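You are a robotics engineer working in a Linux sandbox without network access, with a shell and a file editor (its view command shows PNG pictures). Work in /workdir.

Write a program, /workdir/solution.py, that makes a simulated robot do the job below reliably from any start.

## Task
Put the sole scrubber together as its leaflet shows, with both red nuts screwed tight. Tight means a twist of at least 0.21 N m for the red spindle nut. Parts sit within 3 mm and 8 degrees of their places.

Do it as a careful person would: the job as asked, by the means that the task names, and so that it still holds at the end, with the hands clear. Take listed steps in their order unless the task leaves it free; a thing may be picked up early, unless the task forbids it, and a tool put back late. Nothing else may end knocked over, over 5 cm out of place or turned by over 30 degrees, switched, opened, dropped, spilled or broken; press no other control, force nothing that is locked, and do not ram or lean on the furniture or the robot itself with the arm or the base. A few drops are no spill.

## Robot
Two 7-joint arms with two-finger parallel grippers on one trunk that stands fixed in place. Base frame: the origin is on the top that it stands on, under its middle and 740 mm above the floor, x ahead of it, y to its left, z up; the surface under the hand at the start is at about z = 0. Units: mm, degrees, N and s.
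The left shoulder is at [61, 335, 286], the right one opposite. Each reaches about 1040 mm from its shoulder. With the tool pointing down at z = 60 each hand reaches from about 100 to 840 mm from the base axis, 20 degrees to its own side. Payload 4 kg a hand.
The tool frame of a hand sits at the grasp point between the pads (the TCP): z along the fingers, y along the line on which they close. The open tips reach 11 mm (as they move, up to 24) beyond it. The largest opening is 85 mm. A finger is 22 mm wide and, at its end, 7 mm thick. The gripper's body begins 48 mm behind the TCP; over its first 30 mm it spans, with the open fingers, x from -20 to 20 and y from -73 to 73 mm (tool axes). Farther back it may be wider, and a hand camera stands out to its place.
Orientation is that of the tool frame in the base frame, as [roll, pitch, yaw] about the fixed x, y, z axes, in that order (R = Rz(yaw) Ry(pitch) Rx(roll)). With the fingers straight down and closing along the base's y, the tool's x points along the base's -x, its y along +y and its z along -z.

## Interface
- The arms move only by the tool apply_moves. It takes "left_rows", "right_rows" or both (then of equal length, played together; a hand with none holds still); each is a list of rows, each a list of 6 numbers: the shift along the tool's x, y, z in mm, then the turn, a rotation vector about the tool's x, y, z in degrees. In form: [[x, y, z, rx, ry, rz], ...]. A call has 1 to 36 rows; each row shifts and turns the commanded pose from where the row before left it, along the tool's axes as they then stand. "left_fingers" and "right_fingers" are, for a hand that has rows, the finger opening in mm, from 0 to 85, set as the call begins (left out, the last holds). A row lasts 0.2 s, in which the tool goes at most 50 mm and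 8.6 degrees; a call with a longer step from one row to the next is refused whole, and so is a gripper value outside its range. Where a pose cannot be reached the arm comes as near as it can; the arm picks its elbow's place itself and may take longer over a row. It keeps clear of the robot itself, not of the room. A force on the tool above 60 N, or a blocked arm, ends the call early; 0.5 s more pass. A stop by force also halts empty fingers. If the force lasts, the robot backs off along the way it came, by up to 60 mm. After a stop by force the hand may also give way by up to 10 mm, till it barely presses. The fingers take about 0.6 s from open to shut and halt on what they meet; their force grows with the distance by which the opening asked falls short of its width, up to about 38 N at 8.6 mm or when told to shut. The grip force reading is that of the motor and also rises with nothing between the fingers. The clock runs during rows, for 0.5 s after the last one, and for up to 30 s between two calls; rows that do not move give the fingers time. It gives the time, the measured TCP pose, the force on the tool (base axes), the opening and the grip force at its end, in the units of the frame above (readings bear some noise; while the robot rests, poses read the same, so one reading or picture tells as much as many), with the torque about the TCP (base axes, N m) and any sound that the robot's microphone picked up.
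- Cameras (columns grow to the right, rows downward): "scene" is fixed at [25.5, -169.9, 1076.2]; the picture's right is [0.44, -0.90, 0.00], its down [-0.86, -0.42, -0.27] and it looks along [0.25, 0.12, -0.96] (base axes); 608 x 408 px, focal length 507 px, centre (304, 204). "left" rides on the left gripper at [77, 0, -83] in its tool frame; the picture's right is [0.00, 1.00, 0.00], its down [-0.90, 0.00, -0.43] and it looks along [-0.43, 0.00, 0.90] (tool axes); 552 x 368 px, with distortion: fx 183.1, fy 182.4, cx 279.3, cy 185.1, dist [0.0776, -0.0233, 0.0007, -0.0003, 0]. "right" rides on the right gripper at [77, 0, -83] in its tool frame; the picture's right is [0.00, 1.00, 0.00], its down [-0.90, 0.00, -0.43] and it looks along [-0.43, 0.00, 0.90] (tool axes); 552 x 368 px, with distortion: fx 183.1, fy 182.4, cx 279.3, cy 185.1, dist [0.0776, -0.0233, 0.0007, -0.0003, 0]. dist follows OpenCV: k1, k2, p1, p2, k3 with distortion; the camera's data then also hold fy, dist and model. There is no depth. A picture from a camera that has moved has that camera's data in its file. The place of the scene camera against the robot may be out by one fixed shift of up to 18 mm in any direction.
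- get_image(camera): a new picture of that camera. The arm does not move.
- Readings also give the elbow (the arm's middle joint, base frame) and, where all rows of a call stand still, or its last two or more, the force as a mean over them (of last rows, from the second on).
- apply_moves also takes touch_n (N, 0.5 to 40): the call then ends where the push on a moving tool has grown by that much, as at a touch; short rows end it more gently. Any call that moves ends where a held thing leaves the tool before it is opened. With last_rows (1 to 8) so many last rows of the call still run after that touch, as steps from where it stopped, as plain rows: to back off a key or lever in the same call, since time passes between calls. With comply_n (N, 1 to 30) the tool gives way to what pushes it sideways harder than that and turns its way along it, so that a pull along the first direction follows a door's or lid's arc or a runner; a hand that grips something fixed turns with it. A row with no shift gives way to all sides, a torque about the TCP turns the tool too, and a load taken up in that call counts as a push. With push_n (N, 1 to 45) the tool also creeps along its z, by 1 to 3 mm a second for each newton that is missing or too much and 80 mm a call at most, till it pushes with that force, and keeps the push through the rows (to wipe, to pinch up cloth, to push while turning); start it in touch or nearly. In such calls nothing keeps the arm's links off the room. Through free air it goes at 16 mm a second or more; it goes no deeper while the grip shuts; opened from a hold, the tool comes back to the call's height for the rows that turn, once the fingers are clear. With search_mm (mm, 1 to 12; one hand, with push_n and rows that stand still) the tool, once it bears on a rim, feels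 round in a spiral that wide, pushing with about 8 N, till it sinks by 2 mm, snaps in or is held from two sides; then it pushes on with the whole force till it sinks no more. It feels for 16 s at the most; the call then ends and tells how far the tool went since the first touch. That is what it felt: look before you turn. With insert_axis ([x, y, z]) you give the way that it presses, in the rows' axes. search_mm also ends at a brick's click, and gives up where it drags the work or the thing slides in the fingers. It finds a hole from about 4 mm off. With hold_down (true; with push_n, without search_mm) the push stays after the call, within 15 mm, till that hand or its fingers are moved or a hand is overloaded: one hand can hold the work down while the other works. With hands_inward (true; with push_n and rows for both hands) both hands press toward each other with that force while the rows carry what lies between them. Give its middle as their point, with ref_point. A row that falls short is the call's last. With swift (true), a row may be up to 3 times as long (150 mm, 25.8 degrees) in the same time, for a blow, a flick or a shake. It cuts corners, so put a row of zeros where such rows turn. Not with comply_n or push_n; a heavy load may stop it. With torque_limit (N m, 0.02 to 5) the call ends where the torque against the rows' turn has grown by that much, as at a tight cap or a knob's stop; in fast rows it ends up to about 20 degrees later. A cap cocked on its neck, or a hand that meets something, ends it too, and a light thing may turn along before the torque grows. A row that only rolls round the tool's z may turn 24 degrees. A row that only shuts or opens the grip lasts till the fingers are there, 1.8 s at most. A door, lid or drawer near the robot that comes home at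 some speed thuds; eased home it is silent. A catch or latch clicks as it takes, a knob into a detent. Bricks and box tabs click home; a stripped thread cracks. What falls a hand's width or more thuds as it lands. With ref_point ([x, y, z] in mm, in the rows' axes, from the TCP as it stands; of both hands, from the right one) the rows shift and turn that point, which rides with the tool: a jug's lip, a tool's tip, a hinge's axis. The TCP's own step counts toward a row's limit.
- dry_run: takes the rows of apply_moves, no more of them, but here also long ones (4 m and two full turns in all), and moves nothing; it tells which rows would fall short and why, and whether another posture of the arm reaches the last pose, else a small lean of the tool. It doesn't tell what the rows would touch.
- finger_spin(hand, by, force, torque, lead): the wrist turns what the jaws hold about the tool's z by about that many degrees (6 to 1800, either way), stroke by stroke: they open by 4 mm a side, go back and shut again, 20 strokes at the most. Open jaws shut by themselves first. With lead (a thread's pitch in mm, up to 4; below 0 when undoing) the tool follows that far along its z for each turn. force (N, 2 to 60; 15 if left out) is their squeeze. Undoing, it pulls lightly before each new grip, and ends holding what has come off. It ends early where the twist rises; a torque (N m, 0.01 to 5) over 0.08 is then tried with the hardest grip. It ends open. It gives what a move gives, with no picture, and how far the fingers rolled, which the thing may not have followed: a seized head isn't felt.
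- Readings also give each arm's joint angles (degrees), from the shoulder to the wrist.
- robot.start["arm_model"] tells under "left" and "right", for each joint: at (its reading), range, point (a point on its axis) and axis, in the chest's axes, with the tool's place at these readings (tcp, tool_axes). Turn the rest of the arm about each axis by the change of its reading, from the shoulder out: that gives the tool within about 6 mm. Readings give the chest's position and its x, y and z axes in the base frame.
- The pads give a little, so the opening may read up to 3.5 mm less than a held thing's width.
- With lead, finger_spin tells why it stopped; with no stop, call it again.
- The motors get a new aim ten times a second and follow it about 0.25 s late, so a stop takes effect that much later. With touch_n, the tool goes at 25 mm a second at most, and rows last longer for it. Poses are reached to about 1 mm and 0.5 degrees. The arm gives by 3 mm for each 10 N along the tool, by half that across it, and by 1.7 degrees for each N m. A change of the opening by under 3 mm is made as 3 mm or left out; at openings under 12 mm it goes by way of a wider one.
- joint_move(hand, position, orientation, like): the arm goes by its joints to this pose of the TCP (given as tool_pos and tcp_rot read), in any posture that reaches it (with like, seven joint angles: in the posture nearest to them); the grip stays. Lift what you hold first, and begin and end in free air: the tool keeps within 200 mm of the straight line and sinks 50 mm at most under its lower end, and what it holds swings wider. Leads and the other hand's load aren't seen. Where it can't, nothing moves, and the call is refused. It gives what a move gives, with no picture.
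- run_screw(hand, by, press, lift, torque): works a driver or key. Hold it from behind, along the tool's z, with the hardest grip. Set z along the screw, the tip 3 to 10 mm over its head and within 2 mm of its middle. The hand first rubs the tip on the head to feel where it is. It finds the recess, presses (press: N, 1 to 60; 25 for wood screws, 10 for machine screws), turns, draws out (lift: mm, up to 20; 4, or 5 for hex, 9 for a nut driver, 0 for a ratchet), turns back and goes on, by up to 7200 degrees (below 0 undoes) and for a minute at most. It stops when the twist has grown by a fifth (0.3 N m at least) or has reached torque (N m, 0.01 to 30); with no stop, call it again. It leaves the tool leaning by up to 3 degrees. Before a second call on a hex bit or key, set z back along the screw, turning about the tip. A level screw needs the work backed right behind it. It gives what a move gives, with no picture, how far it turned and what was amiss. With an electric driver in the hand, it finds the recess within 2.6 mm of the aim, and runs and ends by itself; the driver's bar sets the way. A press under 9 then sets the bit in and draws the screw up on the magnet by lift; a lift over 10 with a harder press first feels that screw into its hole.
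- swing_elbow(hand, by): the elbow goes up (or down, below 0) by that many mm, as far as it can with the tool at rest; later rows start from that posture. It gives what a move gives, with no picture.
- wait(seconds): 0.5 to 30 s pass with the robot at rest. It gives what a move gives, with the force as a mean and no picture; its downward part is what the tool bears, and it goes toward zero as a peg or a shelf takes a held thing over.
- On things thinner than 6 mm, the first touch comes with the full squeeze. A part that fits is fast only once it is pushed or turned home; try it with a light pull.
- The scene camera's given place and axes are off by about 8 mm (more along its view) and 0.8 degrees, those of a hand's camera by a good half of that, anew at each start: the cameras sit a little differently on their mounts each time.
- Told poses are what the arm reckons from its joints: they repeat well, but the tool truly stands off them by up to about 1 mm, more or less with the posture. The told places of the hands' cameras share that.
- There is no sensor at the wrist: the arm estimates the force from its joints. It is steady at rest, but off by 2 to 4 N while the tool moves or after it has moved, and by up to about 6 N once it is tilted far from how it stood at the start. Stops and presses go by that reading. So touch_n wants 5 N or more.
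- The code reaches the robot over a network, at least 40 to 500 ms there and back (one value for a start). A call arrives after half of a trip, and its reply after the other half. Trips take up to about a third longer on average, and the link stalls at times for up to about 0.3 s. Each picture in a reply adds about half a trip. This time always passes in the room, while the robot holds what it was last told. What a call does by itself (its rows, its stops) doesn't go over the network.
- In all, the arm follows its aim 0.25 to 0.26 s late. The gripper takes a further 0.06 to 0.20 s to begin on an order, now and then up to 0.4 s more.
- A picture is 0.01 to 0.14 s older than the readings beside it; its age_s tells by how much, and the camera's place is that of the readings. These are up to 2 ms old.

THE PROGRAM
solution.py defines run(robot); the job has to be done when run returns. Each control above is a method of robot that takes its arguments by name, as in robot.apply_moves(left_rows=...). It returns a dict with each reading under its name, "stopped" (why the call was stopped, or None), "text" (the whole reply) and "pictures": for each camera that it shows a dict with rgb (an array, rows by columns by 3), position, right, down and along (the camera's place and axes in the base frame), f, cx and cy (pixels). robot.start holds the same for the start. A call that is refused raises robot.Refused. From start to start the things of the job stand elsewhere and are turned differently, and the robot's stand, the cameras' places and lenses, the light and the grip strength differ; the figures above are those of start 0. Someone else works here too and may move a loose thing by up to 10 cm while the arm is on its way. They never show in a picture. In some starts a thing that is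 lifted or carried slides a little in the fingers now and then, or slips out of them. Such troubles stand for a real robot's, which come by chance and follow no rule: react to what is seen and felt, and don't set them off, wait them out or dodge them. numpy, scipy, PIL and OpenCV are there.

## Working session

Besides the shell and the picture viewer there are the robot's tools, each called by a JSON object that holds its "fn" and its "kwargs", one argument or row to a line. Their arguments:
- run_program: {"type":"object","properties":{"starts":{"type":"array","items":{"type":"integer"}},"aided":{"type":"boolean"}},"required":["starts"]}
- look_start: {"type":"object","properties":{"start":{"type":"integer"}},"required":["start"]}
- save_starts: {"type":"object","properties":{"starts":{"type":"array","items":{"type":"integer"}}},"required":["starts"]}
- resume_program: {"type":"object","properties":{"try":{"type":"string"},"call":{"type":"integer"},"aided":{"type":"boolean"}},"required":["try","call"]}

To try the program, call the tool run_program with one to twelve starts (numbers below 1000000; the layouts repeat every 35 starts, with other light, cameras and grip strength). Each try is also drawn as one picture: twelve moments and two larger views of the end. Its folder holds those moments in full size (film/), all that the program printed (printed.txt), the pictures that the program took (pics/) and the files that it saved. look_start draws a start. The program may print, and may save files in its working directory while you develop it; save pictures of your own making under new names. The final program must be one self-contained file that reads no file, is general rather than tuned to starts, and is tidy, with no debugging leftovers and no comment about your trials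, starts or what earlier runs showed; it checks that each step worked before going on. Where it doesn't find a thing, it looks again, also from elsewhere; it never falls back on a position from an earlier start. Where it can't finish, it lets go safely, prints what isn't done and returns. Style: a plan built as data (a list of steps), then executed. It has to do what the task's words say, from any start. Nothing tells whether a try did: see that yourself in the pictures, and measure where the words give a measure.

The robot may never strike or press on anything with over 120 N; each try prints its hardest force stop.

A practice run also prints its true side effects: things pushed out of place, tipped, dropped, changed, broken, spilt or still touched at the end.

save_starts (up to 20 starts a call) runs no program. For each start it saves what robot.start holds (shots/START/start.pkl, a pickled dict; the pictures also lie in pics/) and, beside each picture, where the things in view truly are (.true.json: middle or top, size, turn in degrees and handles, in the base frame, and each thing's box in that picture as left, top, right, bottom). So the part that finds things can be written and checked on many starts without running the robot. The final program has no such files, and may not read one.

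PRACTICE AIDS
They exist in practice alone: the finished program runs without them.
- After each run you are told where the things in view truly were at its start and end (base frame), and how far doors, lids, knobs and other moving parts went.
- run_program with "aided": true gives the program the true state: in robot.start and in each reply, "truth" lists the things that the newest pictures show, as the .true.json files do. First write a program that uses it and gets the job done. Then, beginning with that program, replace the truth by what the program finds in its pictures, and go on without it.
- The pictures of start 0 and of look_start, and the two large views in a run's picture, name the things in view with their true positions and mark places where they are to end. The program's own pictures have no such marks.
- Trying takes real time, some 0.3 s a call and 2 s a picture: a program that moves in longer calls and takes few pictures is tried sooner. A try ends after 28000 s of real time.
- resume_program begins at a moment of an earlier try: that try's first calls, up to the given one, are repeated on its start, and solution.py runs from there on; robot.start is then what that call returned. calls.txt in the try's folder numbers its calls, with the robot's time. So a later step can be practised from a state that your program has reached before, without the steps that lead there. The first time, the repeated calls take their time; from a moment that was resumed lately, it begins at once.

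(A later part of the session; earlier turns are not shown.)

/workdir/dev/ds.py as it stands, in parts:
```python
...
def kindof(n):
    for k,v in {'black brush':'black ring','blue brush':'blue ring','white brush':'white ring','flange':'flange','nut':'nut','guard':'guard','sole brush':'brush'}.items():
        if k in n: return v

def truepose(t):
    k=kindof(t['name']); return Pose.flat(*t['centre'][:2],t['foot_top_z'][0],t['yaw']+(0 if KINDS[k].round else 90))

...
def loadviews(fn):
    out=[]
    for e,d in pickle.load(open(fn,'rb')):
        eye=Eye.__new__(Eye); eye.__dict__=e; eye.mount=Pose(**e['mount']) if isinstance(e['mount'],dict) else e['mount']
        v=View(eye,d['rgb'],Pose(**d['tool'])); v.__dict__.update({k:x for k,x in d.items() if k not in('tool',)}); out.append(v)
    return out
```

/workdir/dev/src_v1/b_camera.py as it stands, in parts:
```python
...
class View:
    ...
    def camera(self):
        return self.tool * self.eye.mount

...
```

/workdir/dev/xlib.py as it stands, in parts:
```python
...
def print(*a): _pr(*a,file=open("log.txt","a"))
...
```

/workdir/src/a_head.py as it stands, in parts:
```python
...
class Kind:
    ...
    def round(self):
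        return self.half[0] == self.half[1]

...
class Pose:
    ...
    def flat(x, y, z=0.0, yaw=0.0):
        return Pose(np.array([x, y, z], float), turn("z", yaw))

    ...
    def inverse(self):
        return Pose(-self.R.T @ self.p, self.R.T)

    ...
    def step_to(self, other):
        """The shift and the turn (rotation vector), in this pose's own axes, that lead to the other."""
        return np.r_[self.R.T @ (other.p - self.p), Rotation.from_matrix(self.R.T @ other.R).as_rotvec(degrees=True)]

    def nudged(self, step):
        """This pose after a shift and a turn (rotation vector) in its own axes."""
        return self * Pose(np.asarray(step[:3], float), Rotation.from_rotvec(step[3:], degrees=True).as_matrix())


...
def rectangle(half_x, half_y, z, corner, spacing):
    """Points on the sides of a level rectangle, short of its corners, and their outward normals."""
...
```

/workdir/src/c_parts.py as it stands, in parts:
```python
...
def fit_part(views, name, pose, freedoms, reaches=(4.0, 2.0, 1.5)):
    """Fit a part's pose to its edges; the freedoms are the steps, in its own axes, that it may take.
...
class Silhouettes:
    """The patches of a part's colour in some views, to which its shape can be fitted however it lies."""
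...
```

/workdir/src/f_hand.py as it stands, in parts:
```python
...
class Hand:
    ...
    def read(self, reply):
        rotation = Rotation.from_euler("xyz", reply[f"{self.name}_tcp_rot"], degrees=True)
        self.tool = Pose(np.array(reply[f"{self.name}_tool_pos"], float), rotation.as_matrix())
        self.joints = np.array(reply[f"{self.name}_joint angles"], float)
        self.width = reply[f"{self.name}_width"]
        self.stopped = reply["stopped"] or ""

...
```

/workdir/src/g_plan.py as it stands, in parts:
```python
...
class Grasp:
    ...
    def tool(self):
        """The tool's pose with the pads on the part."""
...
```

View /workdir/viz/p.png

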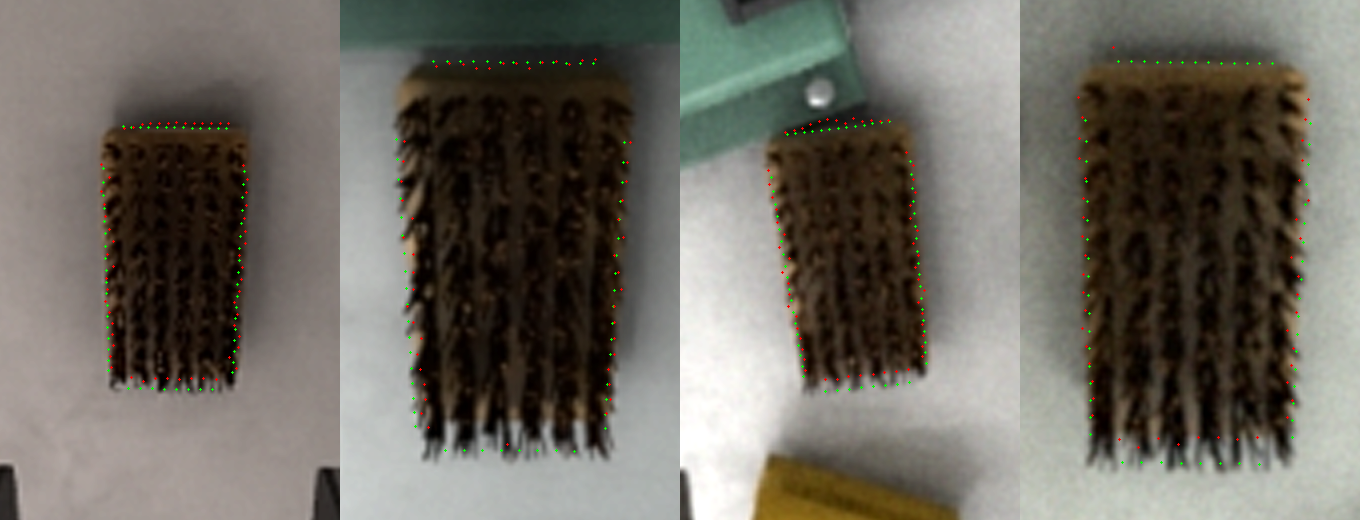

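```bash
cd /workdir; cat > dev/t_s5.py <<'EOF'
exec(open('dev/ds.py').read())
V=loadviews('dev/gb.pkl'); D=[]
for v in V:
    if v.n<60: continue
    for t in v.truth:
        k=kindof(t['name'])
        if k!='brush' or np.hypot(*(v.tool.p-t['centre'])[:2])>60 or t['foot_top_z'][0]>1: continue
        T=truepose(t); T.p[2]=0
        if (T.inverse()(v.camera.p))[0]<0: T=T*Pose.flat(0,0,0,180)
        P0,ov=Silhouettes([v],k).fit(T.nudged([5,1,0,0,0,2]),SHIFT_AND_TURN); D.append((v,T,P0 if v.grip<10 else T,0 if v.grip>10 else 1 if v.tool.p[2]<120 else 2))
p,n=rectangle(42.5,22.5,0,7,4); m=n[:,1]!=0
for ch,z,hx in (('warm',1.5,45),('warm',4,45),('warm',7,45),('warm',10,45),('warm',4,44.5)):
    outline=lambda name:[(rectangle(hx,25,0,7,3),z,None,ch,-1),((p[m],n[m]),None,30,'orange',-1)]
    E=np.array([[g,*T.step_to(fit_part([v],'brush',P0,np.eye(6)[[0,1,5] if g else [0]],(4,2,1.5))[0])[[0,1,5]]] for v,T,P0,g in D])
    print(ch,z,hx,*[(E[E[:,0]==g,1:].mean(0),E[E[:,0]==g,1:].std(0)) for g in range(3)]); print(E[np.argsort(E[:,0],kind='stable'),1].round(1))
EOF
python dev/t_s5.py | sed 's/array//g'
```

```text
warm 1.5 45 (([ 0.03, -0.  ,  0.  ]), ([0.49, 0.  , 0.  ])) (([ 0.13, -0.23, -0.06]), ([0.55, 0.56, 0.36])) (([-0.42,  0.19,  0.17]), ([0.64, 0.7 , 0.52]))
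[ 0.5  0.8 -0.1  0.6  0.1 -0.  -0.2 -0.6 -1.  -0.1  0.2  0.1  0.2 -0.   0.9  0.5 -0.2  0.  -0.4  0.2 -0.8  1.3 -0.3 -0.1  0.5 -0.1 -1.  -1.9 -1.3 -0.5  0.   0.2 -0.3  0.1  0.3 -0.9 -0.5  0.5 -0.8
 -0.3]
warm 4 45 (([0.67, 0.  , 0.  ]), ([0.55, 0.  , 0.  ])) (([ 0.5 , -0.16, -0.05]), ([0.6 , 0.66, 0.47])) (([-0.12,  0.25,  0.07]), ([0.59, 0.81, 0.47]))
[ 1.1  1.5 -0.1  1.5  0.9  0.7  0.4  0.6 -0.4  0.3  0.9  0.8  0.6  0.4  0.9  1.   0.4  0.5  0.1  1.1 -1.   1.3 -0.2  0.3  1.1  0.1 -0.5 -1.4 -0.9 -0.1  0.3  0.2  0.   0.7  0.3 -0.7 -0.3  0.9 -0.5
  0.1]
warm 7 45 (([ 1.42, -0.  ,  0.  ]), ([0.72, 0.  , 0.  ])) (([ 0.95, -0.02,  0.09]), ([0.76, 0.89, 0.39])) (([0.2 , 0.26, 0.09]), ([0.63, 0.96, 0.53]))
[ 1.8  2.2 -0.1  2.4  1.6  1.5  1.2  2.   0.4  0.7  1.6  1.7  1.1  0.8  0.9  1.8  1.   1.2  0.7  2.1 -1.   1.3  0.1  0.8  1.7  0.4 -0.2 -1.1 -0.4  0.2  0.7  0.2  0.4  1.5  0.4 -0.4 -0.1  1.2 -0.1
  0.4]
warm 10 45 (([ 2.13, -0.  ,  0.  ]), ([1.43, 0.  , 0.  ])) (([1.39, 0.09, 0.16]), ([1.  , 1.18, 0.39])) (([0.53, 0.27, 0.09]), ([0.69, 1.08, 0.33]))
[ 2.6  2.9 -2.1  3.4  2.4  2.5  1.9  3.4  2.6  0.9  2.4  2.6  1.6  1.4  0.9  2.5  1.6  1.7  1.2  3.  -1.3  1.3  0.5  1.4  2.2  0.6  0.2 -0.7  0.   0.9  0.9  0.2  0.8  2.2  0.4 -0.1  0.   1.6  0.2
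  0.8]
warm 4 44.5 (([ 1.13, -0.  ,  0.  ]), ([0.62, 0.  , 0.  ])) (([ 0.86, -0.13,  0.1 ]), ([0.72, 0.66, 0.4 ])) (([0.29, 0.24, 0.05]), ([0.57, 0.8 , 0.47]))
[ 1.6  2.  -0.1  2.   1.4  1.2  0.9  1.1  0.1  0.8  1.4  1.3  1.   0.9  0.9  1.6  0.8  1.1  0.6  1.6 -1.3  1.3  0.3  0.8  1.5  0.6 -0.  -0.9 -0.4  0.   0.8  0.2  0.5  1.3  0.3 -0.2  0.2  1.4  0.
  0.5]
```

```bash
cd /workdir; ls; wc -l src/*.py dev/*.py; cat mk.sh
```

```text
dev
lg.sh
mk.sh
mont.py
pics
runs
shots
solution.py
src
start0
tt.py
viz
   169 src/a_head.py
   217 src/b_camera.py
   289 src/c_parts.py
    61 src/d_arm.py
   111 src/e_map.py
   114 src/f_hand.py
   270 src/g_plan.py
   309 src/h_job.py
    18 dev/calls.py
    43 dev/caltruth.py
    63 dev/ds.py
    21 dev/e1.py
    18 dev/e10.py
    35 dev/e2.py
    31 dev/e3.py
    32 dev/e4.py
    28 dev/e5.py
    31 dev/e6.py
     8 dev/e7.py
    21 dev/e8.py
    19 dev/e9.py
    55 dev/hmodel.py
    40 dev/hmodel2.py
    53 dev/hooks.py
    33 dev/kin.py
    17 dev/leaf.py
     8 dev/mkgb.py
    18 dev/multi.py
    14 dev/pics.py
    45 dev/rec.py
    29 dev/sil.py
    23 dev/slides.py
     6 dev/t1.py
    12 dev/t2.py
    18 dev/t3.py
    20 dev/t4.py
    17 dev/t5.py
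    21 dev/t6.py
    19 dev/t7.py
     9 dev/t_cal.py
    24 dev/t_col.py
     9 dev/t_comp.py
    21 dev/t_cov.py
    18 dev/t_ev.py
    12 dev/t_fl.py
    17 dev/t_geo.py
    15 dev/t_geo2.py
     6 dev/t_h.py
    18 dev/t_hard.py
    10 dev/t_m1.py
    22 dev/t_map.py
     9 dev/t_path.py
    34 dev/t_plan.py
    15 dev/t_s1.py
    28 dev/t_s2.py
    14 dev/t_s3.py
    17 dev/t_s4.py
    15 dev/t_s5.py
    12 dev/t_spot.py
    17 dev/t_sw2.py
     7 dev/t_sw3.py
    20 dev/t_sweep.py
     9 dev/t_tr.py
    42 dev/v0.py
    41 dev/xlib.py
     7 dev/zoom.py
  2824 total
#!/bin/sh
cd /workdir
if [ "$1" = final ]; then cat src/[a-h]_*.py > solution.py; else cat src/[a-h]_*.py dev/hooks.py dev/rec.py > solution.py; fi
python -m pyflakes solution.py 2>/dev/null; python -c "import solution"; rm -f log.txt
```

```bash
cd /workdir; cat src/a_head.py src/b_*.py
```

```text
"""Put the sole scrubber together as its leaflet shows.

The hand cameras survey the bench, are calibrated on the housing, and yield the parts and a
height map of all that stands in the way.  PLAN is then executed step by step: for each step a
part, an arm and a grasp are chosen that keep clear of the map, and the result is checked.
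Lengths are in mm and angles in degrees; the bench top is at z = 0.
"""
from contextlib import suppress
from dataclasses import dataclass, field
from functools import cache, cached_property
from itertools import product

import cv2
import numpy as np
from scipy import ndimage
from scipy.optimize import least_squares
from scipy.spatial.transform import Rotation

# ---------------------------------------------------------------- the kit and its leaflet

PLAN = [  # (action, part, side of the housing: -1 right, 0 middle, +1 left)
    ("mount", "flange", -1), ("mount", "flange", 1), ("mount", "brush", 0),
    ("mount", "black ring", -1), ("mount", "black ring", 1),
    ("mount", "blue ring", -1), ("mount", "blue ring", 1),
    ("mount", "white ring", -1), ("mount", "white ring", 1),
    ("mount", "flange", -1), ("mount", "flange", 1),
    ("mount", "guard", -1), ("mount", "guard", 1),
    ("mount", "nut", -1), ("tighten", "nut", -1),
    ("mount", "nut", 1), ("tighten", "nut", 1),
]


@dataclass(frozen=True)
class Kind:
    slabs: tuple  # from its foot up: half sizes along its own x and y, and the height of each slab's top
    period: float  # the turn after which it fits again; 0 if it fits at any turn
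    width: float  # between the pads, which close along its y
    floor: float  # height of the fingertips over its foot when it is held

    @cached_property
    def half(self):
        return max(self.slabs)[:2]

    @property
    def height(self):
        return self.slabs[-1][2]

    @property
    def round(self):
        return self.half[0] == self.half[1]

    @property
    def middle(self):
        return np.array([0, 0, self.height / 2])

    @cached_property
    def hull(self):
        """Points whose convex hull is the part's."""
        points, bottom = [], 0.0
        for half_x, half_y, top in self.slabs:
            for z in (bottom, top):
                points += list(circle(half_x, z, 24)[0]) if self.round else product((-half_x, half_x), (-half_y, half_y), [z])
            bottom = top
        return np.array(points)


RING = Kind(((27.5, 27.5, 18.0),), 90.0, 55.0, 3.0)
KINDS = {"flange": Kind(((20.0, 20.0, 9.0),), 90.0, 40.0, 2.0),
         "black ring": RING, "blue ring": RING, "white ring": RING,
         "nut": Kind(((10.0, 10.0, 4.0), (15.0, 15.0, 14.0)), 0.0, 29.0, 4.0),
         "guard": Kind(((45.0, 9.0, 15.0), (45.0, 2.5, 62.0)), 180.0, 4.0, 40.0),
         "brush": Kind(((45.0, 25.0, 12.0), (42.5, 22.5, 32.0)), 180.0, 45.0, 15.0)}
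CELL, LEVEL_STEP = 2.0, 6.0  # of the bench maps
BOARD_Z = 300.0  # how high a leaning board is taken to be

# The housing, in its own frame: x across, y along, origin on the bench under its middle.
DECK_Z, FRAME_Z, COLLAR_Z, SHOULDER_Z, PIN_Z = 50.0, 57.0, 56.0, 122.0, 143.0
SPINDLE_Y, SLOT_Y, COLLAR_R, FRAME_WALL = 80.0, 135.0, 16.0, 4.0
FRAMES = [(0.0, 45.7, 25.7), (-SLOT_Y, 45.7, 9.7), (SLOT_Y, 45.7, 9.7)]  # y, inner half sizes
HOUSING_HALF = (72.0, 152.0)
HUB_R, HOLE_HALF = 14.3, 6.5
THREAD_PITCH, NUT_TORQUE = 1.25, 0.42

UP = np.array([0.0, 0.0, 1.0])
HANDS = ("right", "left")
SIDE = {"right": -1, "left": 1}


# ---------------------------------------------------------------- small geometry

def turn(axis, angle):
    """Rotation matrix about one of the axes 'x', 'y', 'z'."""
    c, s = np.cos(np.radians(angle)), np.sin(np.radians(angle))
    return np.array({"x": [[1, 0, 0], [0, c, -s], [0, s, c]],
                     "y": [[c, 0, s], [0, 1, 0], [-s, 0, c]],
                     "z": [[c, -s, 0], [s, c, 0], [0, 0, 1]]}[axis], float)


def pointing_down(yaw, lean=0.0):
    """Tool axes with the camera looking toward yaw; lean tips the hand about its closing line."""
    return turn("z", yaw) @ np.diag([-1.0, 1.0, -1.0]) @ turn("y", lean)


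def wrap(angle, period=360.0):
    return (angle + period / 2) % period - period / 2


def unit(vectors):
    return vectors / np.maximum(np.linalg.norm(vectors, axis=-1, keepdims=True), 1e-9)


@dataclass
class Pose:
    p: np.ndarray
    R: np.ndarray

    @staticmethod
    def flat(x, y, z=0.0, yaw=0.0):
        return Pose(np.array([x, y, z], float), turn("z", yaw))

    @property
    def yaw(self):
        return np.degrees(np.arctan2(self.R[1, 0], self.R[0, 0]))

    @property
    def upright(self):
        """Whether a part in this pose stands level on its foot."""
        return bool(self.R[2, 2] > 0.9999)

    def __call__(self, points):
        return np.asarray(points) @ self.R.T + self.p

    def __mul__(self, other):
        return Pose(self(other.p), self.R @ other.R)

    def inverse(self):
        return Pose(-self.R.T @ self.p, self.R.T)

    def shifted(self, by):
        return Pose(self.p + by, self.R)

    def step_to(self, other):
        """The shift and the turn (rotation vector), in this pose's own axes, that lead to the other."""
        return np.r_[self.R.T @ (other.p - self.p), Rotation.from_matrix(self.R.T @ other.R).as_rotvec(degrees=True)]

    def nudged(self, step):
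        """This pose after a shift and a turn (rotation vector) in its own axes."""
        return self * Pose(np.asarray(step[:3], float), Rotation.from_rotvec(step[3:], degrees=True).as_matrix())


def circle(radius, z, count=32):
    """Points of a level circle and their outward normals."""
    angles = np.linspace(0, 2 * np.pi, count, endpoint=False)
    normals = np.c_[np.cos(angles), np.sin(angles), np.zeros(count)]
    return normals * radius + UP * z, normals


def rectangle(half_x, half_y, z, corner, spacing):
    """Points on the sides of a level rectangle, short of its corners, and their outward normals."""
    points, normals = [], []
    for normal in np.array([[1.0, 0, 0], [-1, 0, 0], [0, 1, 0], [0, -1, 0]]):
        along = np.cross(UP, normal)
        out, half = abs(normal @ [half_x, half_y, 0]), abs(along @ [half_x, half_y, 0]) - corner
        for offset in np.linspace(-half, half, max(2, int(2 * half / spacing) + 1)):
            points.append(normal * out + along * offset + UP * z)
            normals.append(normal)
    return np.array(points), np.array(normals)


# ---------------------------------------------------------------- pictures

FINGER_OUTLINE = [(0, 335), (70, 268), (130, 245), (178, 202), (236, 202), (236, 285), (324, 285),
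                  (324, 202), (382, 202), (430, 245), (490, 268), (552, 325), (552, 368), (0, 368)]


class Eye:
    """A hand camera: its lens, its white balance and its mount on the tool."""

    def __init__(self, picture, tool):
        self.focal = np.array([picture["f"], picture["fy"]])
        self.centre = np.array([picture["cx"], picture["cy"]])
        self.dist = np.array(picture["dist"])
        axes = np.c_[picture["right"], picture["down"], picture["along"]]
        self.mount = tool.inverse() * Pose(np.array(picture["position"], float), axes)
        self.free = np.zeros(picture["rgb"].shape[:2], np.uint8)  # pixels not hidden by open fingers
        self.free[3:-3, 3:-3] = 1
        cv2.fillPoly(self.free, [np.array(FINGER_OUTLINE)], 0)
        self.white = np.ones(3, np.float32)

    def balance(self, views):
        """Take the bench, which fills most of these views, as neutral grey of brightness 1."""
        self.white = np.median(np.concatenate([v.rgb[self.free > 0][::7] for v in views]), 0).astype(np.float32)

    def pixels(self, points):
        """Pixels of points given in the camera's axes, and whether the lens takes them in."""
        depth = np.maximum(points[..., 2], 1e-3)
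        x, y = np.clip(points[..., 0] / depth, -3, 3), np.clip(points[..., 1] / depth, -3, 3)
        k1, k2, p1, p2, k3 = self.dist.tolist()
        r2 = x * x + y * y
        gain = 1 + r2 * (k1 + r2 * (k2 + r2 * k3))
        bent = np.stack([x * gain + 2 * p1 * x * y + p2 * (r2 + 2 * x * x),
                         y * gain + 2 * p2 * x * y + p1 * (r2 + 2 * y * y)], -1)
        return bent * self.focal + self.centre, (points[..., 2] > 1) & (r2 < 3.0)


class View:
    """One picture and the tool pose it was taken from."""

    def __init__(self, eye, rgb, tool):
        self.eye, self.rgb, self.tool = eye, rgb, tool

    @property
    def camera(self):
        return self.tool * self.eye.mount

    def project(self, points, camera=None):
        camera = camera or self.camera
        return self.eye.pixels((points - camera.p) @ camera.R)[0]

    def locate(self, points):
        """Pixels of the points (far outside the picture where the lens misses them)."""
        camera = self.camera
        pixels, seen = self.eye.pixels((points - camera.p) @ camera.R)
        return np.where(seen[..., None], pixels, -99).astype(np.float32)

    def sample(self, image, points):
        """Values of the image at a 2-D array of points, and where open fingers don't hide them."""
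        pixels = self.locate(points)
        return (cv2.remap(image, pixels, None, cv2.INTER_LINEAR),
                cv2.remap(self.eye.free, pixels, None, cv2.INTER_NEAREST) > 0)

    def shows(self, points):
        return self.sample(self.eye.free, points[None])[1][0]

    def colours(self):
        return self.rgb.astype(np.float32) / self.eye.white

    def channel(self, name):
        return tint(self.colours(), name)


def tint(colours, name):
    """How much white-balanced colours show the named quality."""
    red, green, blue = np.moveaxis(colours, -1, 0)
    level = colours.max(-1) + 0.12
    return {"light": lambda: (red + green + blue) / 3,
            "warm": lambda: red - blue,
            "green": lambda: (green - red) / level,
            "red": lambda: (red - green - np.abs(green - blue)) / level,
            "orange": lambda: np.minimum(red - blue, 2.5 * (green - blue)) / level,
            "yellow": lambda: (np.minimum(red, green) - blue) / level,
            "blue": lambda: (blue - red) / level}[name]()


def level_grid(xs, ys, z):
    return np.stack(np.broadcast_arrays(xs[:, None], ys[None, :], z), -1)


def match_oblong(image, cell, half_x, half_y):
    """For each cell of a map, how well an oblong there is filled and set off from its rim, and its best turn."""
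    reach = int((np.hypot(half_x, half_y) + 15) / cell)
    offsets, yaws, scores = np.arange(-reach, reach + 1) * cell, np.arange(0, 180, 3), []
    for yaw in yaws:
        beyond = np.abs(level_grid(offsets, offsets, 0.0) @ turn("z", yaw))[..., :2] - [half_x, half_y]
        core, rim = beyond.max(-1) < 0, (beyond.max(-1) >= 0) & (beyond.max(-1) < 12)
        ends, sides = rim & (beyond[..., 0] >= 0), rim & (beyond[..., 1] >= 0)
        scores.append(cv2.filter2D(image, -1, core / core.sum() - 0.25 * (ends / ends.sum() + sides / sides.sum())))
    return np.max(scores, 0), yaws[np.argmax(scores, 0)]


def find_edges(view, image, points, normals, reach, sign):
    """Search the image across the model's edges for the steepest rise (sign 1), fall (-1) or either (0).

    Returns the pixels found, the search directions and the steepness.
    """
    start = view.project(points)
    along = view.project(points + 0.1 * np.cross(UP, normals)) - start
    across = unit(along[:, ::-1] * [1, -1])
    across *= np.sign(((view.project(points + 0.1 * normals) - start) * across).sum(1))[:, None]
    return search_across(image, start, across, reach, sign)


def search_across(image, start, across, reach, sign):
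    steps = np.arange(-reach - 0.75, reach + 0.76, 0.25)
    track = (start[:, None] + steps[None, :, None] * across[:, None]).astype(np.float32)
    profile = cv2.remap(image, track, None, cv2.INTER_CUBIC)
    slope = profile[:, 4:] - profile[:, :-4]
    slope = np.where(np.reshape(sign, (-1, 1)) == 0, np.abs(slope), slope * np.reshape(sign, (-1, 1)))
    best, rows = slope[:, 1:-1].argmax(1) + 1, np.arange(len(start))
    before, peak, after = slope[rows, best - 1], slope[rows, best], slope[rows, best + 1]
    fine = np.clip(0.5 * (before - after) / np.minimum(before - 2 * peak + after, -1e-6), -1, 1)
    return start + (steps[best + 2] + 0.25 * fine)[:, None] * across, across, peak


# ---------------------------------------------------------------- the housing, and calibration on it

def spot_housing(views):
    """Rough pose of the housing: the green oblong of its size that the views agree on."""
    xs, ys = np.arange(100, 800, 2 * CELL), np.arange(-600, 600, 2 * CELL)
    votes, count = 0, 0
    for view in views:
        green, seen = view.sample(view.channel("green"), level_grid(xs, ys, DECK_Z))
        votes, count = votes + (seen & (green > 0.13)), count + seen
    green = ndimage.grey_closing(votes / np.maximum(count, 2), 5) ** 3
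    scores, yaws = match_oblong(green.astype(np.float32), 2 * CELL, *HOUSING_HALF)
    row, column = np.unravel_index(scores.argmax(), scores.shape)
    return Pose.flat(xs[row], ys[column], 0, wrap(yaws[row, column], 180)) if scores.max() > 0.3 else None


def match_frames(view, housing):
    """Pixels of the deck's four outer frame corners, by matching a drawing of the black frames."""
    cell = 1.5
    xs, ys = np.arange(-105, 105.1, cell), np.arange(-195, 195.1, cell)
    x, y = np.meshgrid(xs[28:-28], ys[28:-28], indexing="ij")
    black = np.hypot(x, np.abs(y) - SPINDLE_Y) < COLLAR_R
    for middle, half_x, half_y in FRAMES:
        outside = np.maximum(np.abs(x) - half_x, np.abs(y - middle) - half_y)
        black |= (outside > -0.5) & (outside < FRAME_WALL + 0.5)
    drawing = cv2.GaussianBlur(black.astype(np.float32), (0, 0), 1.0)
    drawing -= cv2.GaussianBlur(drawing, (0, 0), 5.0)
    shade = -np.log(view.colours()[..., 1] + 0.1)
    best = (-1.0, None)
    for scale, yaw in product(np.arange(0.94, 1.061, 0.015), np.arange(-6, 6.1, 1.5)):
        guess = housing * Pose.flat(0, 0, (DECK_Z + FRAME_Z) / 2, yaw)
        top, seen = view.sample(shade, guess(level_grid(xs * scale, ys * scale, 0.0)))
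        seen = seen.astype(np.float32)
        top = seen * (top - cv2.GaussianBlur(top * seen, (0, 0), 5.0) / (cv2.GaussianBlur(seen, (0, 0), 5.0) + 1e-3))
        _, score, _, (column, row) = cv2.minMaxLoc(cv2.matchTemplate(top, drawing, cv2.TM_CCORR_NORMED))
        if score > best[0]:
            best = (score, guess, scale, np.array([row - 28, column - 28, 0]) * cell)
    _, guess, scale, shift = best
    corners = np.array([[sx * 46.0, sy * 110.0, 0.0] for sx, sy in product((-1, 1), (-1, 1))])
    return corners + UP * (DECK_Z + FRAME_Z) / 2, view.project(guess((corners + shift) * scale))


def frame_edges(view, housing, reach):
    """Outline of the frames and collars against the green deck: model points, pixels, directions."""
    pieces = []
    for middle, half_x, half_y in FRAMES:
        for wall, outward in ((0.0, -1), (FRAME_WALL, 1)):
            points, normals = rectangle(half_x + wall, half_y + wall, 0.0, 5 + wall, 6)
            pieces.append((points + [0, middle, 0], normals * outward))
    for side in (-1, 1):
        points, normals = circle(COLLAR_R, 0.0, 16)
        pieces.append((points + [0, side * SPINDLE_Y, 0], normals))
    points, normals = map(np.concatenate, zip(*pieces))
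    facing = ((housing.inverse()(view.camera.p) - points) * normals).sum(1) > 0
    points[:, 2] = np.where(facing, DECK_Z, FRAME_Z)
    pixels = view.locate(housing(points))
    usable = view.shows(housing(points))
    for side in (-1, 1):
        spindle = view.project(housing(np.linspace([0, side * SPINDLE_Y, DECK_Z], [0, side * SPINDLE_Y, PIN_Z], 30)))
        usable &= np.linalg.norm(pixels[:, None] - spindle, axis=2).min(1) > 9
    points, normals = points[usable], normals[usable]
    found, across, steep = find_edges(view, view.colours()[..., 1].copy(), housing(points), normals @ housing.R.T, reach, 1)
    clear = steep > 0.4 * np.median(steep)
    return points[clear], found[clear], across[clear]


def calibrate(views, housing):
    """Fit the camera's mount and the housing's pose to views from all round.

    Returns the pose and the median misfit in pixels.
    """
    eye = views[0].eye

    def adjust(sights):
        def moved(step):
            return housing * Pose.flat(step[0], step[1], 0, step[2]), eye.mount.nudged(step[3:])

        def misfit(step):
            pose, mount = moved(step)
            return np.concatenate([((view.project(pose(points), view.tool * mount) - found) * across).sum(1)
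                                   for view, (points, found, across) in zip(views, sights)] + [0.05 * step])

        fit = least_squares(misfit, np.zeros(9), loss="soft_l1", f_scale=0.3, max_nfev=25)
        return (*moved(fit.x), np.median(np.abs(fit.fun)))

    matches = [match_frames(view, housing) for view in views]
    housing, eye.mount, error = adjust([(np.repeat(corners, 2, 0), np.repeat(pixels, 2, 0), np.tile(np.eye(2), (4, 1)))
                                        for corners, pixels in matches])
    for reach in (2.0, 1.5, 1.0):
        housing, eye.mount, error = adjust([frame_edges(view, housing, reach) for view in views])
    return housing, error
```

```bash
cd /workdir; cat src/c_parts.py
```

```text
# ---------------------------------------------------------------- finding the parts

SHIFT, SHIFT_AND_TURN, ANY_WAY = [0, 1], [0, 1, 5], [0, 1, 2, 3, 4, 5]  # what a fit may change, of bench_steps
SEEN = 0.62  # how well the views have to bear out a part


def ramp(values, low, high):
    return np.clip((values - low) / (high - low), 0, 1)


def band(image, inner, outer):
    """Mean of a bench map over a ring round each cell."""
    reach = int(outer / CELL)
    radius = np.hypot(*np.mgrid[-reach:reach + 1, -reach:reach + 1]) * CELL
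    kernel = ((radius >= inner) & (radius <= outer)).astype(np.float32)
    return cv2.filter2D(image, -1, kernel / kernel.sum())


def evidence(view, xs, ys, base):
    """For each kind a map of how much the view speaks for such a part standing there, and a map of what it sees."""
    colours = view.colours()
    flange, seen = view.sample(colours, level_grid(xs, ys, base + KINDS["flange"].height))
    light = tint(flange, "light")
    face = band(light, 10.5, 17) + 1e-3
    blemish = np.sqrt(np.abs(band(light * light, 10.5, 17) / face ** 2 - 1))
    blemish += band(np.abs(tint(flange, "blue")) + np.abs(tint(flange, "green")), 0, 17)
    maps = {"flange": ramp(1 - band(light, 0, 4.5) / face - 2 * blemish, 0.1, 0.35) * ramp(face, 0.4, 0.6)}

    red = ramp(tint(flange, "red"), 0.2, 0.35)
    maps["nut"] = ramp(band(red, 5, 12) - 1.5 * band(red, 20, 28), 0.45, 0.7)

    ring = view.sample(colours, level_grid(xs, ys, base + RING.height))[0]
    light, orange = tint(ring, "light"), ramp(tint(ring, "orange"), 0.15, 0.3)
    hub = ramp(band(orange, 9.5, 13) - band(orange, 18, 25), 0.5, 0.7)
    hub *= ramp(1 - band(light, 0, 4.5) / (band(light, 9.5, 13) + 0.05), 0.2, 0.4)
    blue, bright = ramp(band(tint(ring, "blue"), 18, 25), 0.25, 0.4), ramp(band(light, 18, 25), 0.35, 0.55)
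    maps["blue ring"] = hub * blue
    maps["white ring"] = hub * (1 - blue) * bright
    maps["black ring"] = hub * (1 - blue) * (1 - bright)

    yellow = ramp(tint(colours, "yellow"), 0.25, 0.38)
    smooth = cv2.blur(colours, (3, 3))
    brown = ramp(tint(smooth, "orange"), 0.12, 0.25) * (1 - yellow)
    bristles = brown * ramp(tint(smooth, "light"), 0.45, 0.3)
    for name, layers in (("guard", ((yellow, 5), (yellow, 30), (yellow, 52))), ("brush", ((brown, 8), (bristles, 26)))):
        maps[name] = np.min([view.sample(image, level_grid(xs, ys, base + z))[0] for image, z in layers], 0)
    return maps, band(seen.astype(np.float32), 0, 14) > 0.9


def spot_parts(views, xs, ys, base=0.0):
    """All that looks like a part standing at this height in the area, best first: (name, rough pose)."""
    votes, count = dict.fromkeys(KINDS, 0), 0
    for view in views:
        maps, seen = evidence(view, xs, ys, base)
        count = count + seen
        for name, kind in KINDS.items():
            votes[name] = votes[name] + seen * (cv2.dilate(maps[name], np.ones((3, 3))) if kind.round else maps[name])
    found = []
    for name, kind in KINDS.items():
        share = (votes[name] / np.maximum(count, min(len(views), 4))).astype(np.float32)
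        best, yaws = ((cv2.GaussianBlur(share, (0, 0), 1.0), np.zeros_like(share)) if kind.round else
                      match_oblong(share, CELL, kind.half[0], kind.width / 2 + 1))
        while best.max() > 0.25:
            row, column = np.unravel_index(best.argmax(), best.shape)
            found.append((best.max(), name, Pose.flat(xs[row], ys[column], base, yaws[row, column])))
            best[np.hypot(xs[:, None] - xs[row], ys - ys[column]) < 1.4 * kind.half[0]] = 0
    return [(name, pose) for _, name, pose in sorted(found, key=lambda entry: -entry[0])]


def outline(name):
    """A part's level edges: points and outward normals, their heights on the side toward the camera and
    on the far side (None where there is no edge to go by), the tint that shows them and its outward change."""
    kind = KINDS[name]
    top, hole = kind.height, rectangle(HOLE_HALF, HOLE_HALF, 0, 2.2, 2)
    if name == "flange":
        return [(hole, top, top, "light", 1)]
    if name == "nut":
        return [(circle(3.7, 0, 12), top, top, "warm", 1), (circle(14.6, 0), 5.0, top, "red", -1)]
    if name == "guard":
        return [(rectangle(45, 9, 0, 3, 3), 0.7, 14.3, "yellow", -1), (rectangle(45, 2.5, 0, 2, 6), None, top - 1, "yellow", -1)]
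    if name == "brush":
        return [(rectangle(45, 25, 0, 7, 3), 1.5, None, "orange", -1), (rectangle(42.5, 22.5, 0, 7, 4), None, top - 2, "orange", -1)]
    return [(hole, top, top, "warm", 1), (circle(HUB_R, 0), top, top, "warm", -1)]


def part_edges(view, name, pose, reach):
    """The part's edges in a view: model points, pixels found, search directions, and which are distinct."""
    eye, pieces = pose.inverse()(view.camera.p), []
    for (points, normals), near, far, channel, sign in outline(name):
        heights = np.where(((eye - points) * normals).sum(1) > 0, np.float64(near), np.float64(far))
        keep = np.isfinite(heights)
        points, normals = (points + np.outer(heights, UP))[keep], normals[keep]
        if keep.any():
            found, across, steep = find_edges(view, view.channel(channel), pose(points), normals @ pose.R.T, reach, sign)
            pieces.append((points, found, across, steep > 0.05))
    return [np.concatenate(column) for column in zip(*pieces)]


def fit_part(views, name, pose, freedoms, reaches=(4.0, 2.0, 1.5)):
    """Fit a part's pose to its edges; the freedoms are the steps, in its own axes, that it may take.

    Returns the pose and the share of its edges that are where that pose puts them.
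    """
    for reach in reaches:
        sights = [part_edges(view, name, pose, reach) for view in views]

        def misfit(amounts):
            moved = pose.nudged(amounts @ freedoms)
            return np.concatenate([np.where(distinct, ((view.project(moved(points)) - found) * across).sum(1), 9)
                                   for view, (points, found, across, distinct) in zip(views, sights)] + [0.02 * amounts])

        fit = least_squares(misfit, np.zeros(len(freedoms)), loss="soft_l1", f_scale=0.3, max_nfev=20)
        pose = pose.nudged(fit.x @ freedoms)
    return pose, np.mean(np.abs(fit.fun[:-len(freedoms)]) < 1.0)


def fit_by_hole(views, name, pose, freedoms):
    """Like fit_part for a part with a square hole, whose turn comes from the fourfold pattern of light round it."""
    spokes = circle(1, 0, 48)[1]
    rim = np.multiply.outer([1.05, 1.17, 1.3], spokes) * HOLE_HALF + UP * KINDS[name].height

    def squared(pose):
        light = sum(view.sample(view.channel("light"), pose(rim))[0].sum(0) for view in views)
        return pose * Pose.flat(0, 0, 0, np.angle(light @ (spokes[:, 0] + 1j * spokes[:, 1]) ** 4, deg=True) / 4)

    for reaches in ((4.0, 2.0), (1.5,)):
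        pose = squared(pose)
        pose, support = fit_part(views, name, pose, bench_steps(pose)[freedoms], reaches)
    return squared(pose), support


def bench_steps(pose):
    """Shifts along and turns about the bench's x, y and z, as steps in the pose's own axes."""
    return np.kron(np.eye(2), pose.R)


class Silhouettes:
    """The patches of a part's colour in some views, to which its shape can be fitted however it lies."""
    FAN = circle(1, 0, 24)[1][:, :2].T

    def __init__(self, views, name):
        self.views, self.name, self.kind = views, name, KINDS[name]
        self.masks, self.patches = [self.colouring(view.colours()) for view in views], []
        for mask in self.masks:
            fine = (cv2.resize(mask, None, fx=3, fy=3) > 0).astype(np.uint8)
            contours = cv2.findContours(fine, cv2.RETR_EXTERNAL, cv2.CHAIN_APPROX_SIMPLE)[0]
            self.patches.append([(cv2.convexHull(contour).astype(np.float32) - 1) / 3
                                 for contour in contours if cv2.contourArea(contour) > 100])

    def colouring(self, colours):
        """Positive where the picture has the part's colour; of a ring, only the hub counts."""
        if self.name == "brush":
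            smooth = cv2.GaussianBlur(colours, (0, 0), 0.8)
            return np.minimum(tint(smooth, "orange") - 0.13, 0.38 - cv2.dilate(tint(smooth, "yellow"), np.ones((3, 3))))
        quality, least = {"guard": ("yellow", 0.28), "nut": ("red", 0.2)}.get(self.name, ("orange", 0.2))
        return tint(colours, quality) - least

    def shape(self, view, pose):
        """Points that span the part's colour as this view sees it."""
        if self.kind is RING:
            return pose(circle(HUB_R, RING.height * (pose.inverse()(view.camera.p)[2] > RING.height / 2), 24)[0])
        rounding = 0.0 if self.kind.round else 1.5
        return pose(self.kind.hull - rounding * np.sign(self.kind.hull - self.kind.middle))

    def compare(self, view, patches, pose):
        """How far the patches at this pose reach in each direction, which of these the view shows, and their overlap."""
        points = self.shape(view, pose)
        pixels = view.project(points)
        expected, area = cv2.convexHull(pixels.astype(np.float32)), cv2.contourArea
        shown = view.shows(points)[(pixels @ self.FAN).argmax(0)]
        own = [patch for patch in patches if cv2.intersectConvexConvex(expected, patch)[0] > 0.4 * min(area(patch), area(expected))]
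        if not own:
            return np.zeros(len(shown)), shown & False, 0.0
        found = cv2.convexHull(np.concatenate(own))
        common = cv2.intersectConvexConvex(expected, found)[0]
        return (found[:, 0] @ self.FAN).max(0), shown, common / (area(expected) + area(found) - common)

    def fit(self, pose, freedoms):
        """The pose that fits best near this one, and how well it overlaps the patches."""
        for loss in ("soft_l1", "cauchy"):
            sights = [self.compare(view, patches, pose) for view, patches in zip(self.views, self.patches)]
            steps = bench_steps(pose)[freedoms]

            def misfit(amounts):
                moved = pose.nudged(amounts @ steps)
                return np.concatenate([(reach - (view.project(self.shape(view, moved)) @ self.FAN).max(0))[shown]
                                       for view, (reach, shown, _) in zip(self.views, sights)] + [0.01 * amounts])

            pose = pose.nudged(least_squares(misfit, np.zeros(len(steps)), loss=loss, f_scale=0.7, max_nfev=20).x @ steps)
        return pose, np.median([self.compare(view, patches, pose)[2] for view, patches in zip(self.views, self.patches)])

    def wood_match(self, pose):
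        """How much lighter a brush in this pose looks where its wood is than where its bristles are."""
        face = rectangle(25, 10, 0, 0, 10)[0]
        pieces = [rectangle(45, 25, 6, 8, 10), rectangle(42, 22, 24, 8, 10), (face, 0 * face - UP), (face + UP * 30, 0 * face + UP)]
        points, normals = map(np.concatenate, zip(*pieces))
        total = 0
        for view in self.views:
            facing = np.maximum((unit(pose.inverse()(view.camera.p) - points) * normals).sum(1) - 0.3, 0)
            total += (view.sample(view.channel("light"), pose(points)[None])[0][0] - 0.3) @ (facing * np.sign(12 - points[:, 2]))
        return total

    def spot(self, xs, ys, solids):
        """Places off the solids at which the views agree on the part's colour, best first."""
        grid = np.array([level_grid(xs, ys, z) for z in np.arange(5, 130, 10)])
        votes = count = 0
        for view, mask in zip(self.views, self.masks):
            colour, seen = view.sample(mask, np.concatenate(grid))
            votes, count = votes + (seen & (colour > 0)), count + seen
        share = (votes / np.maximum(count, 3)).reshape(grid.shape[:3]) ** 2
        for solid in solids:
            share[share > 0] *= solid.distance(grid[share > 0]) > 3
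        share, places = ndimage.gaussian_filter(share, (0.5, 2, 2)), []
        while share.max() > 0.05 and len(places) < 4:
            places.append(grid[np.unravel_index(share.argmax(), share.shape)])
            share[np.linalg.norm(grid - places[-1], axis=-1) < 50] = 0
        return places

    def fit_anyhow(self, place):
        """The best fit for a part with its middle near this place, from starts on each of its sides."""
        sides = [np.eye(3), turn("x", 180), turn("x", 90)] + [turn("y", 90)] * (not self.kind.round)
        starts = [turn("z", yaw) @ side for side, yaw in product(sides, range(0, 360, 60))]
        pose, overlap = max((self.fit(Pose(place - R @ self.kind.middle, R), ANY_WAY) for R in starts), key=lambda fit: fit[1])
        if self.name == "brush":
            pose = max(pose, pose * Pose(2 * self.kind.middle, turn("x", 180)), key=self.wood_match)
        return pose, overlap


def measure(views, name, pose):
    """Pose of a part that lies about so, and how well the views bear it out (0 to 1)."""
    kind = KINDS[name]
    if kind.period == 90 and pose.R[2, 2] > 0.8:
        return fit_by_hole(views, name, pose, SHIFT)
    freedoms = SHIFT if kind.round and pose.upright else SHIFT_AND_TURN
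    pose, overlap = Silhouettes(views, name).fit(pose, freedoms)
    if pose.upright:
        pose = fit_part(views, name, pose, bench_steps(pose)[freedoms], (2.0, 1.5))[0]
    return pose, overlap


def showing(views, place):
    """The four nearest views that show a place."""
    rim = place + circle(12, 0, 6)[0]
    return sorted((view for view in views if view.shows(rim).all()), key=lambda view: np.linalg.norm(view.camera.p - place))[:4]


def sight(views, name, pose):
    """Measure a part near this pose in the nearest views that show it; None if they don't bear it out."""
    kind = KINDS[name]
    views = showing(views, pose(kind.middle))
    for chosen in [views] * (len(views) > 1) + [[view] for view in views]:
        found, support = measure(chosen, name, pose)
        if support > SEEN and np.linalg.norm(found.p - pose.p) < 0.8 * kind.half[0]:
            return found
    return None


def settled(kind, pose):
    """A fitted pose with a round part's y level and a reversible part's top up, on the bench if it is near it."""
    middle, axis = pose(kind.middle), pose.R[:, 2] * (-1 if kind.period == 90 and pose.R[2, 2] < 0 else 1)
    if kind.round:
        level = unit(np.cross(UP, axis + 1e-6))
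        axes = np.c_[np.cross(level, axis), level, axis]
        pose = Pose(middle - axes @ kind.middle, axes)
    lowest = pose(kind.hull)[:, 2].min()
    return pose.shifted(UP * -lowest) if lowest < 4 else pose


def spot_lost(views, name, xs, ys, solids):
    """The pose of a part of this name that lies in the area in any way, off the known solids; or None."""
    kind = KINDS[name]

    def fits():
        for base in (0.0, 12.0, 24.0, DECK_Z + 4) if kind.period == 90 else ():
            for found, rough in spot_parts(views, xs, ys, base):
                if found == name and showing(views, rough.p)[1:]:
                    yield fit_by_hole(showing(views, rough.p), name, rough, ANY_WAY)
        for place in Silhouettes(views, name).spot(xs[::2], ys[::2], solids) if name != "flange" else ():
            if showing(views, place)[1:]:
                yield Silhouettes(showing(views, place), name).fit_anyhow(place)

    for pose, support in fits():
        if support > SEEN and min(solid.distance(pose(kind.middle)) for solid in solids) > -3:
            pose = settled(kind, pose)
            standing = pose.R[2, 2] > 0.98 and pose(kind.middle)[2] < kind.height / 2 + 4
            return standing and sight(views, name, Pose.flat(*pose.p[:2], 0, pose.yaw)) or pose
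    return None
```

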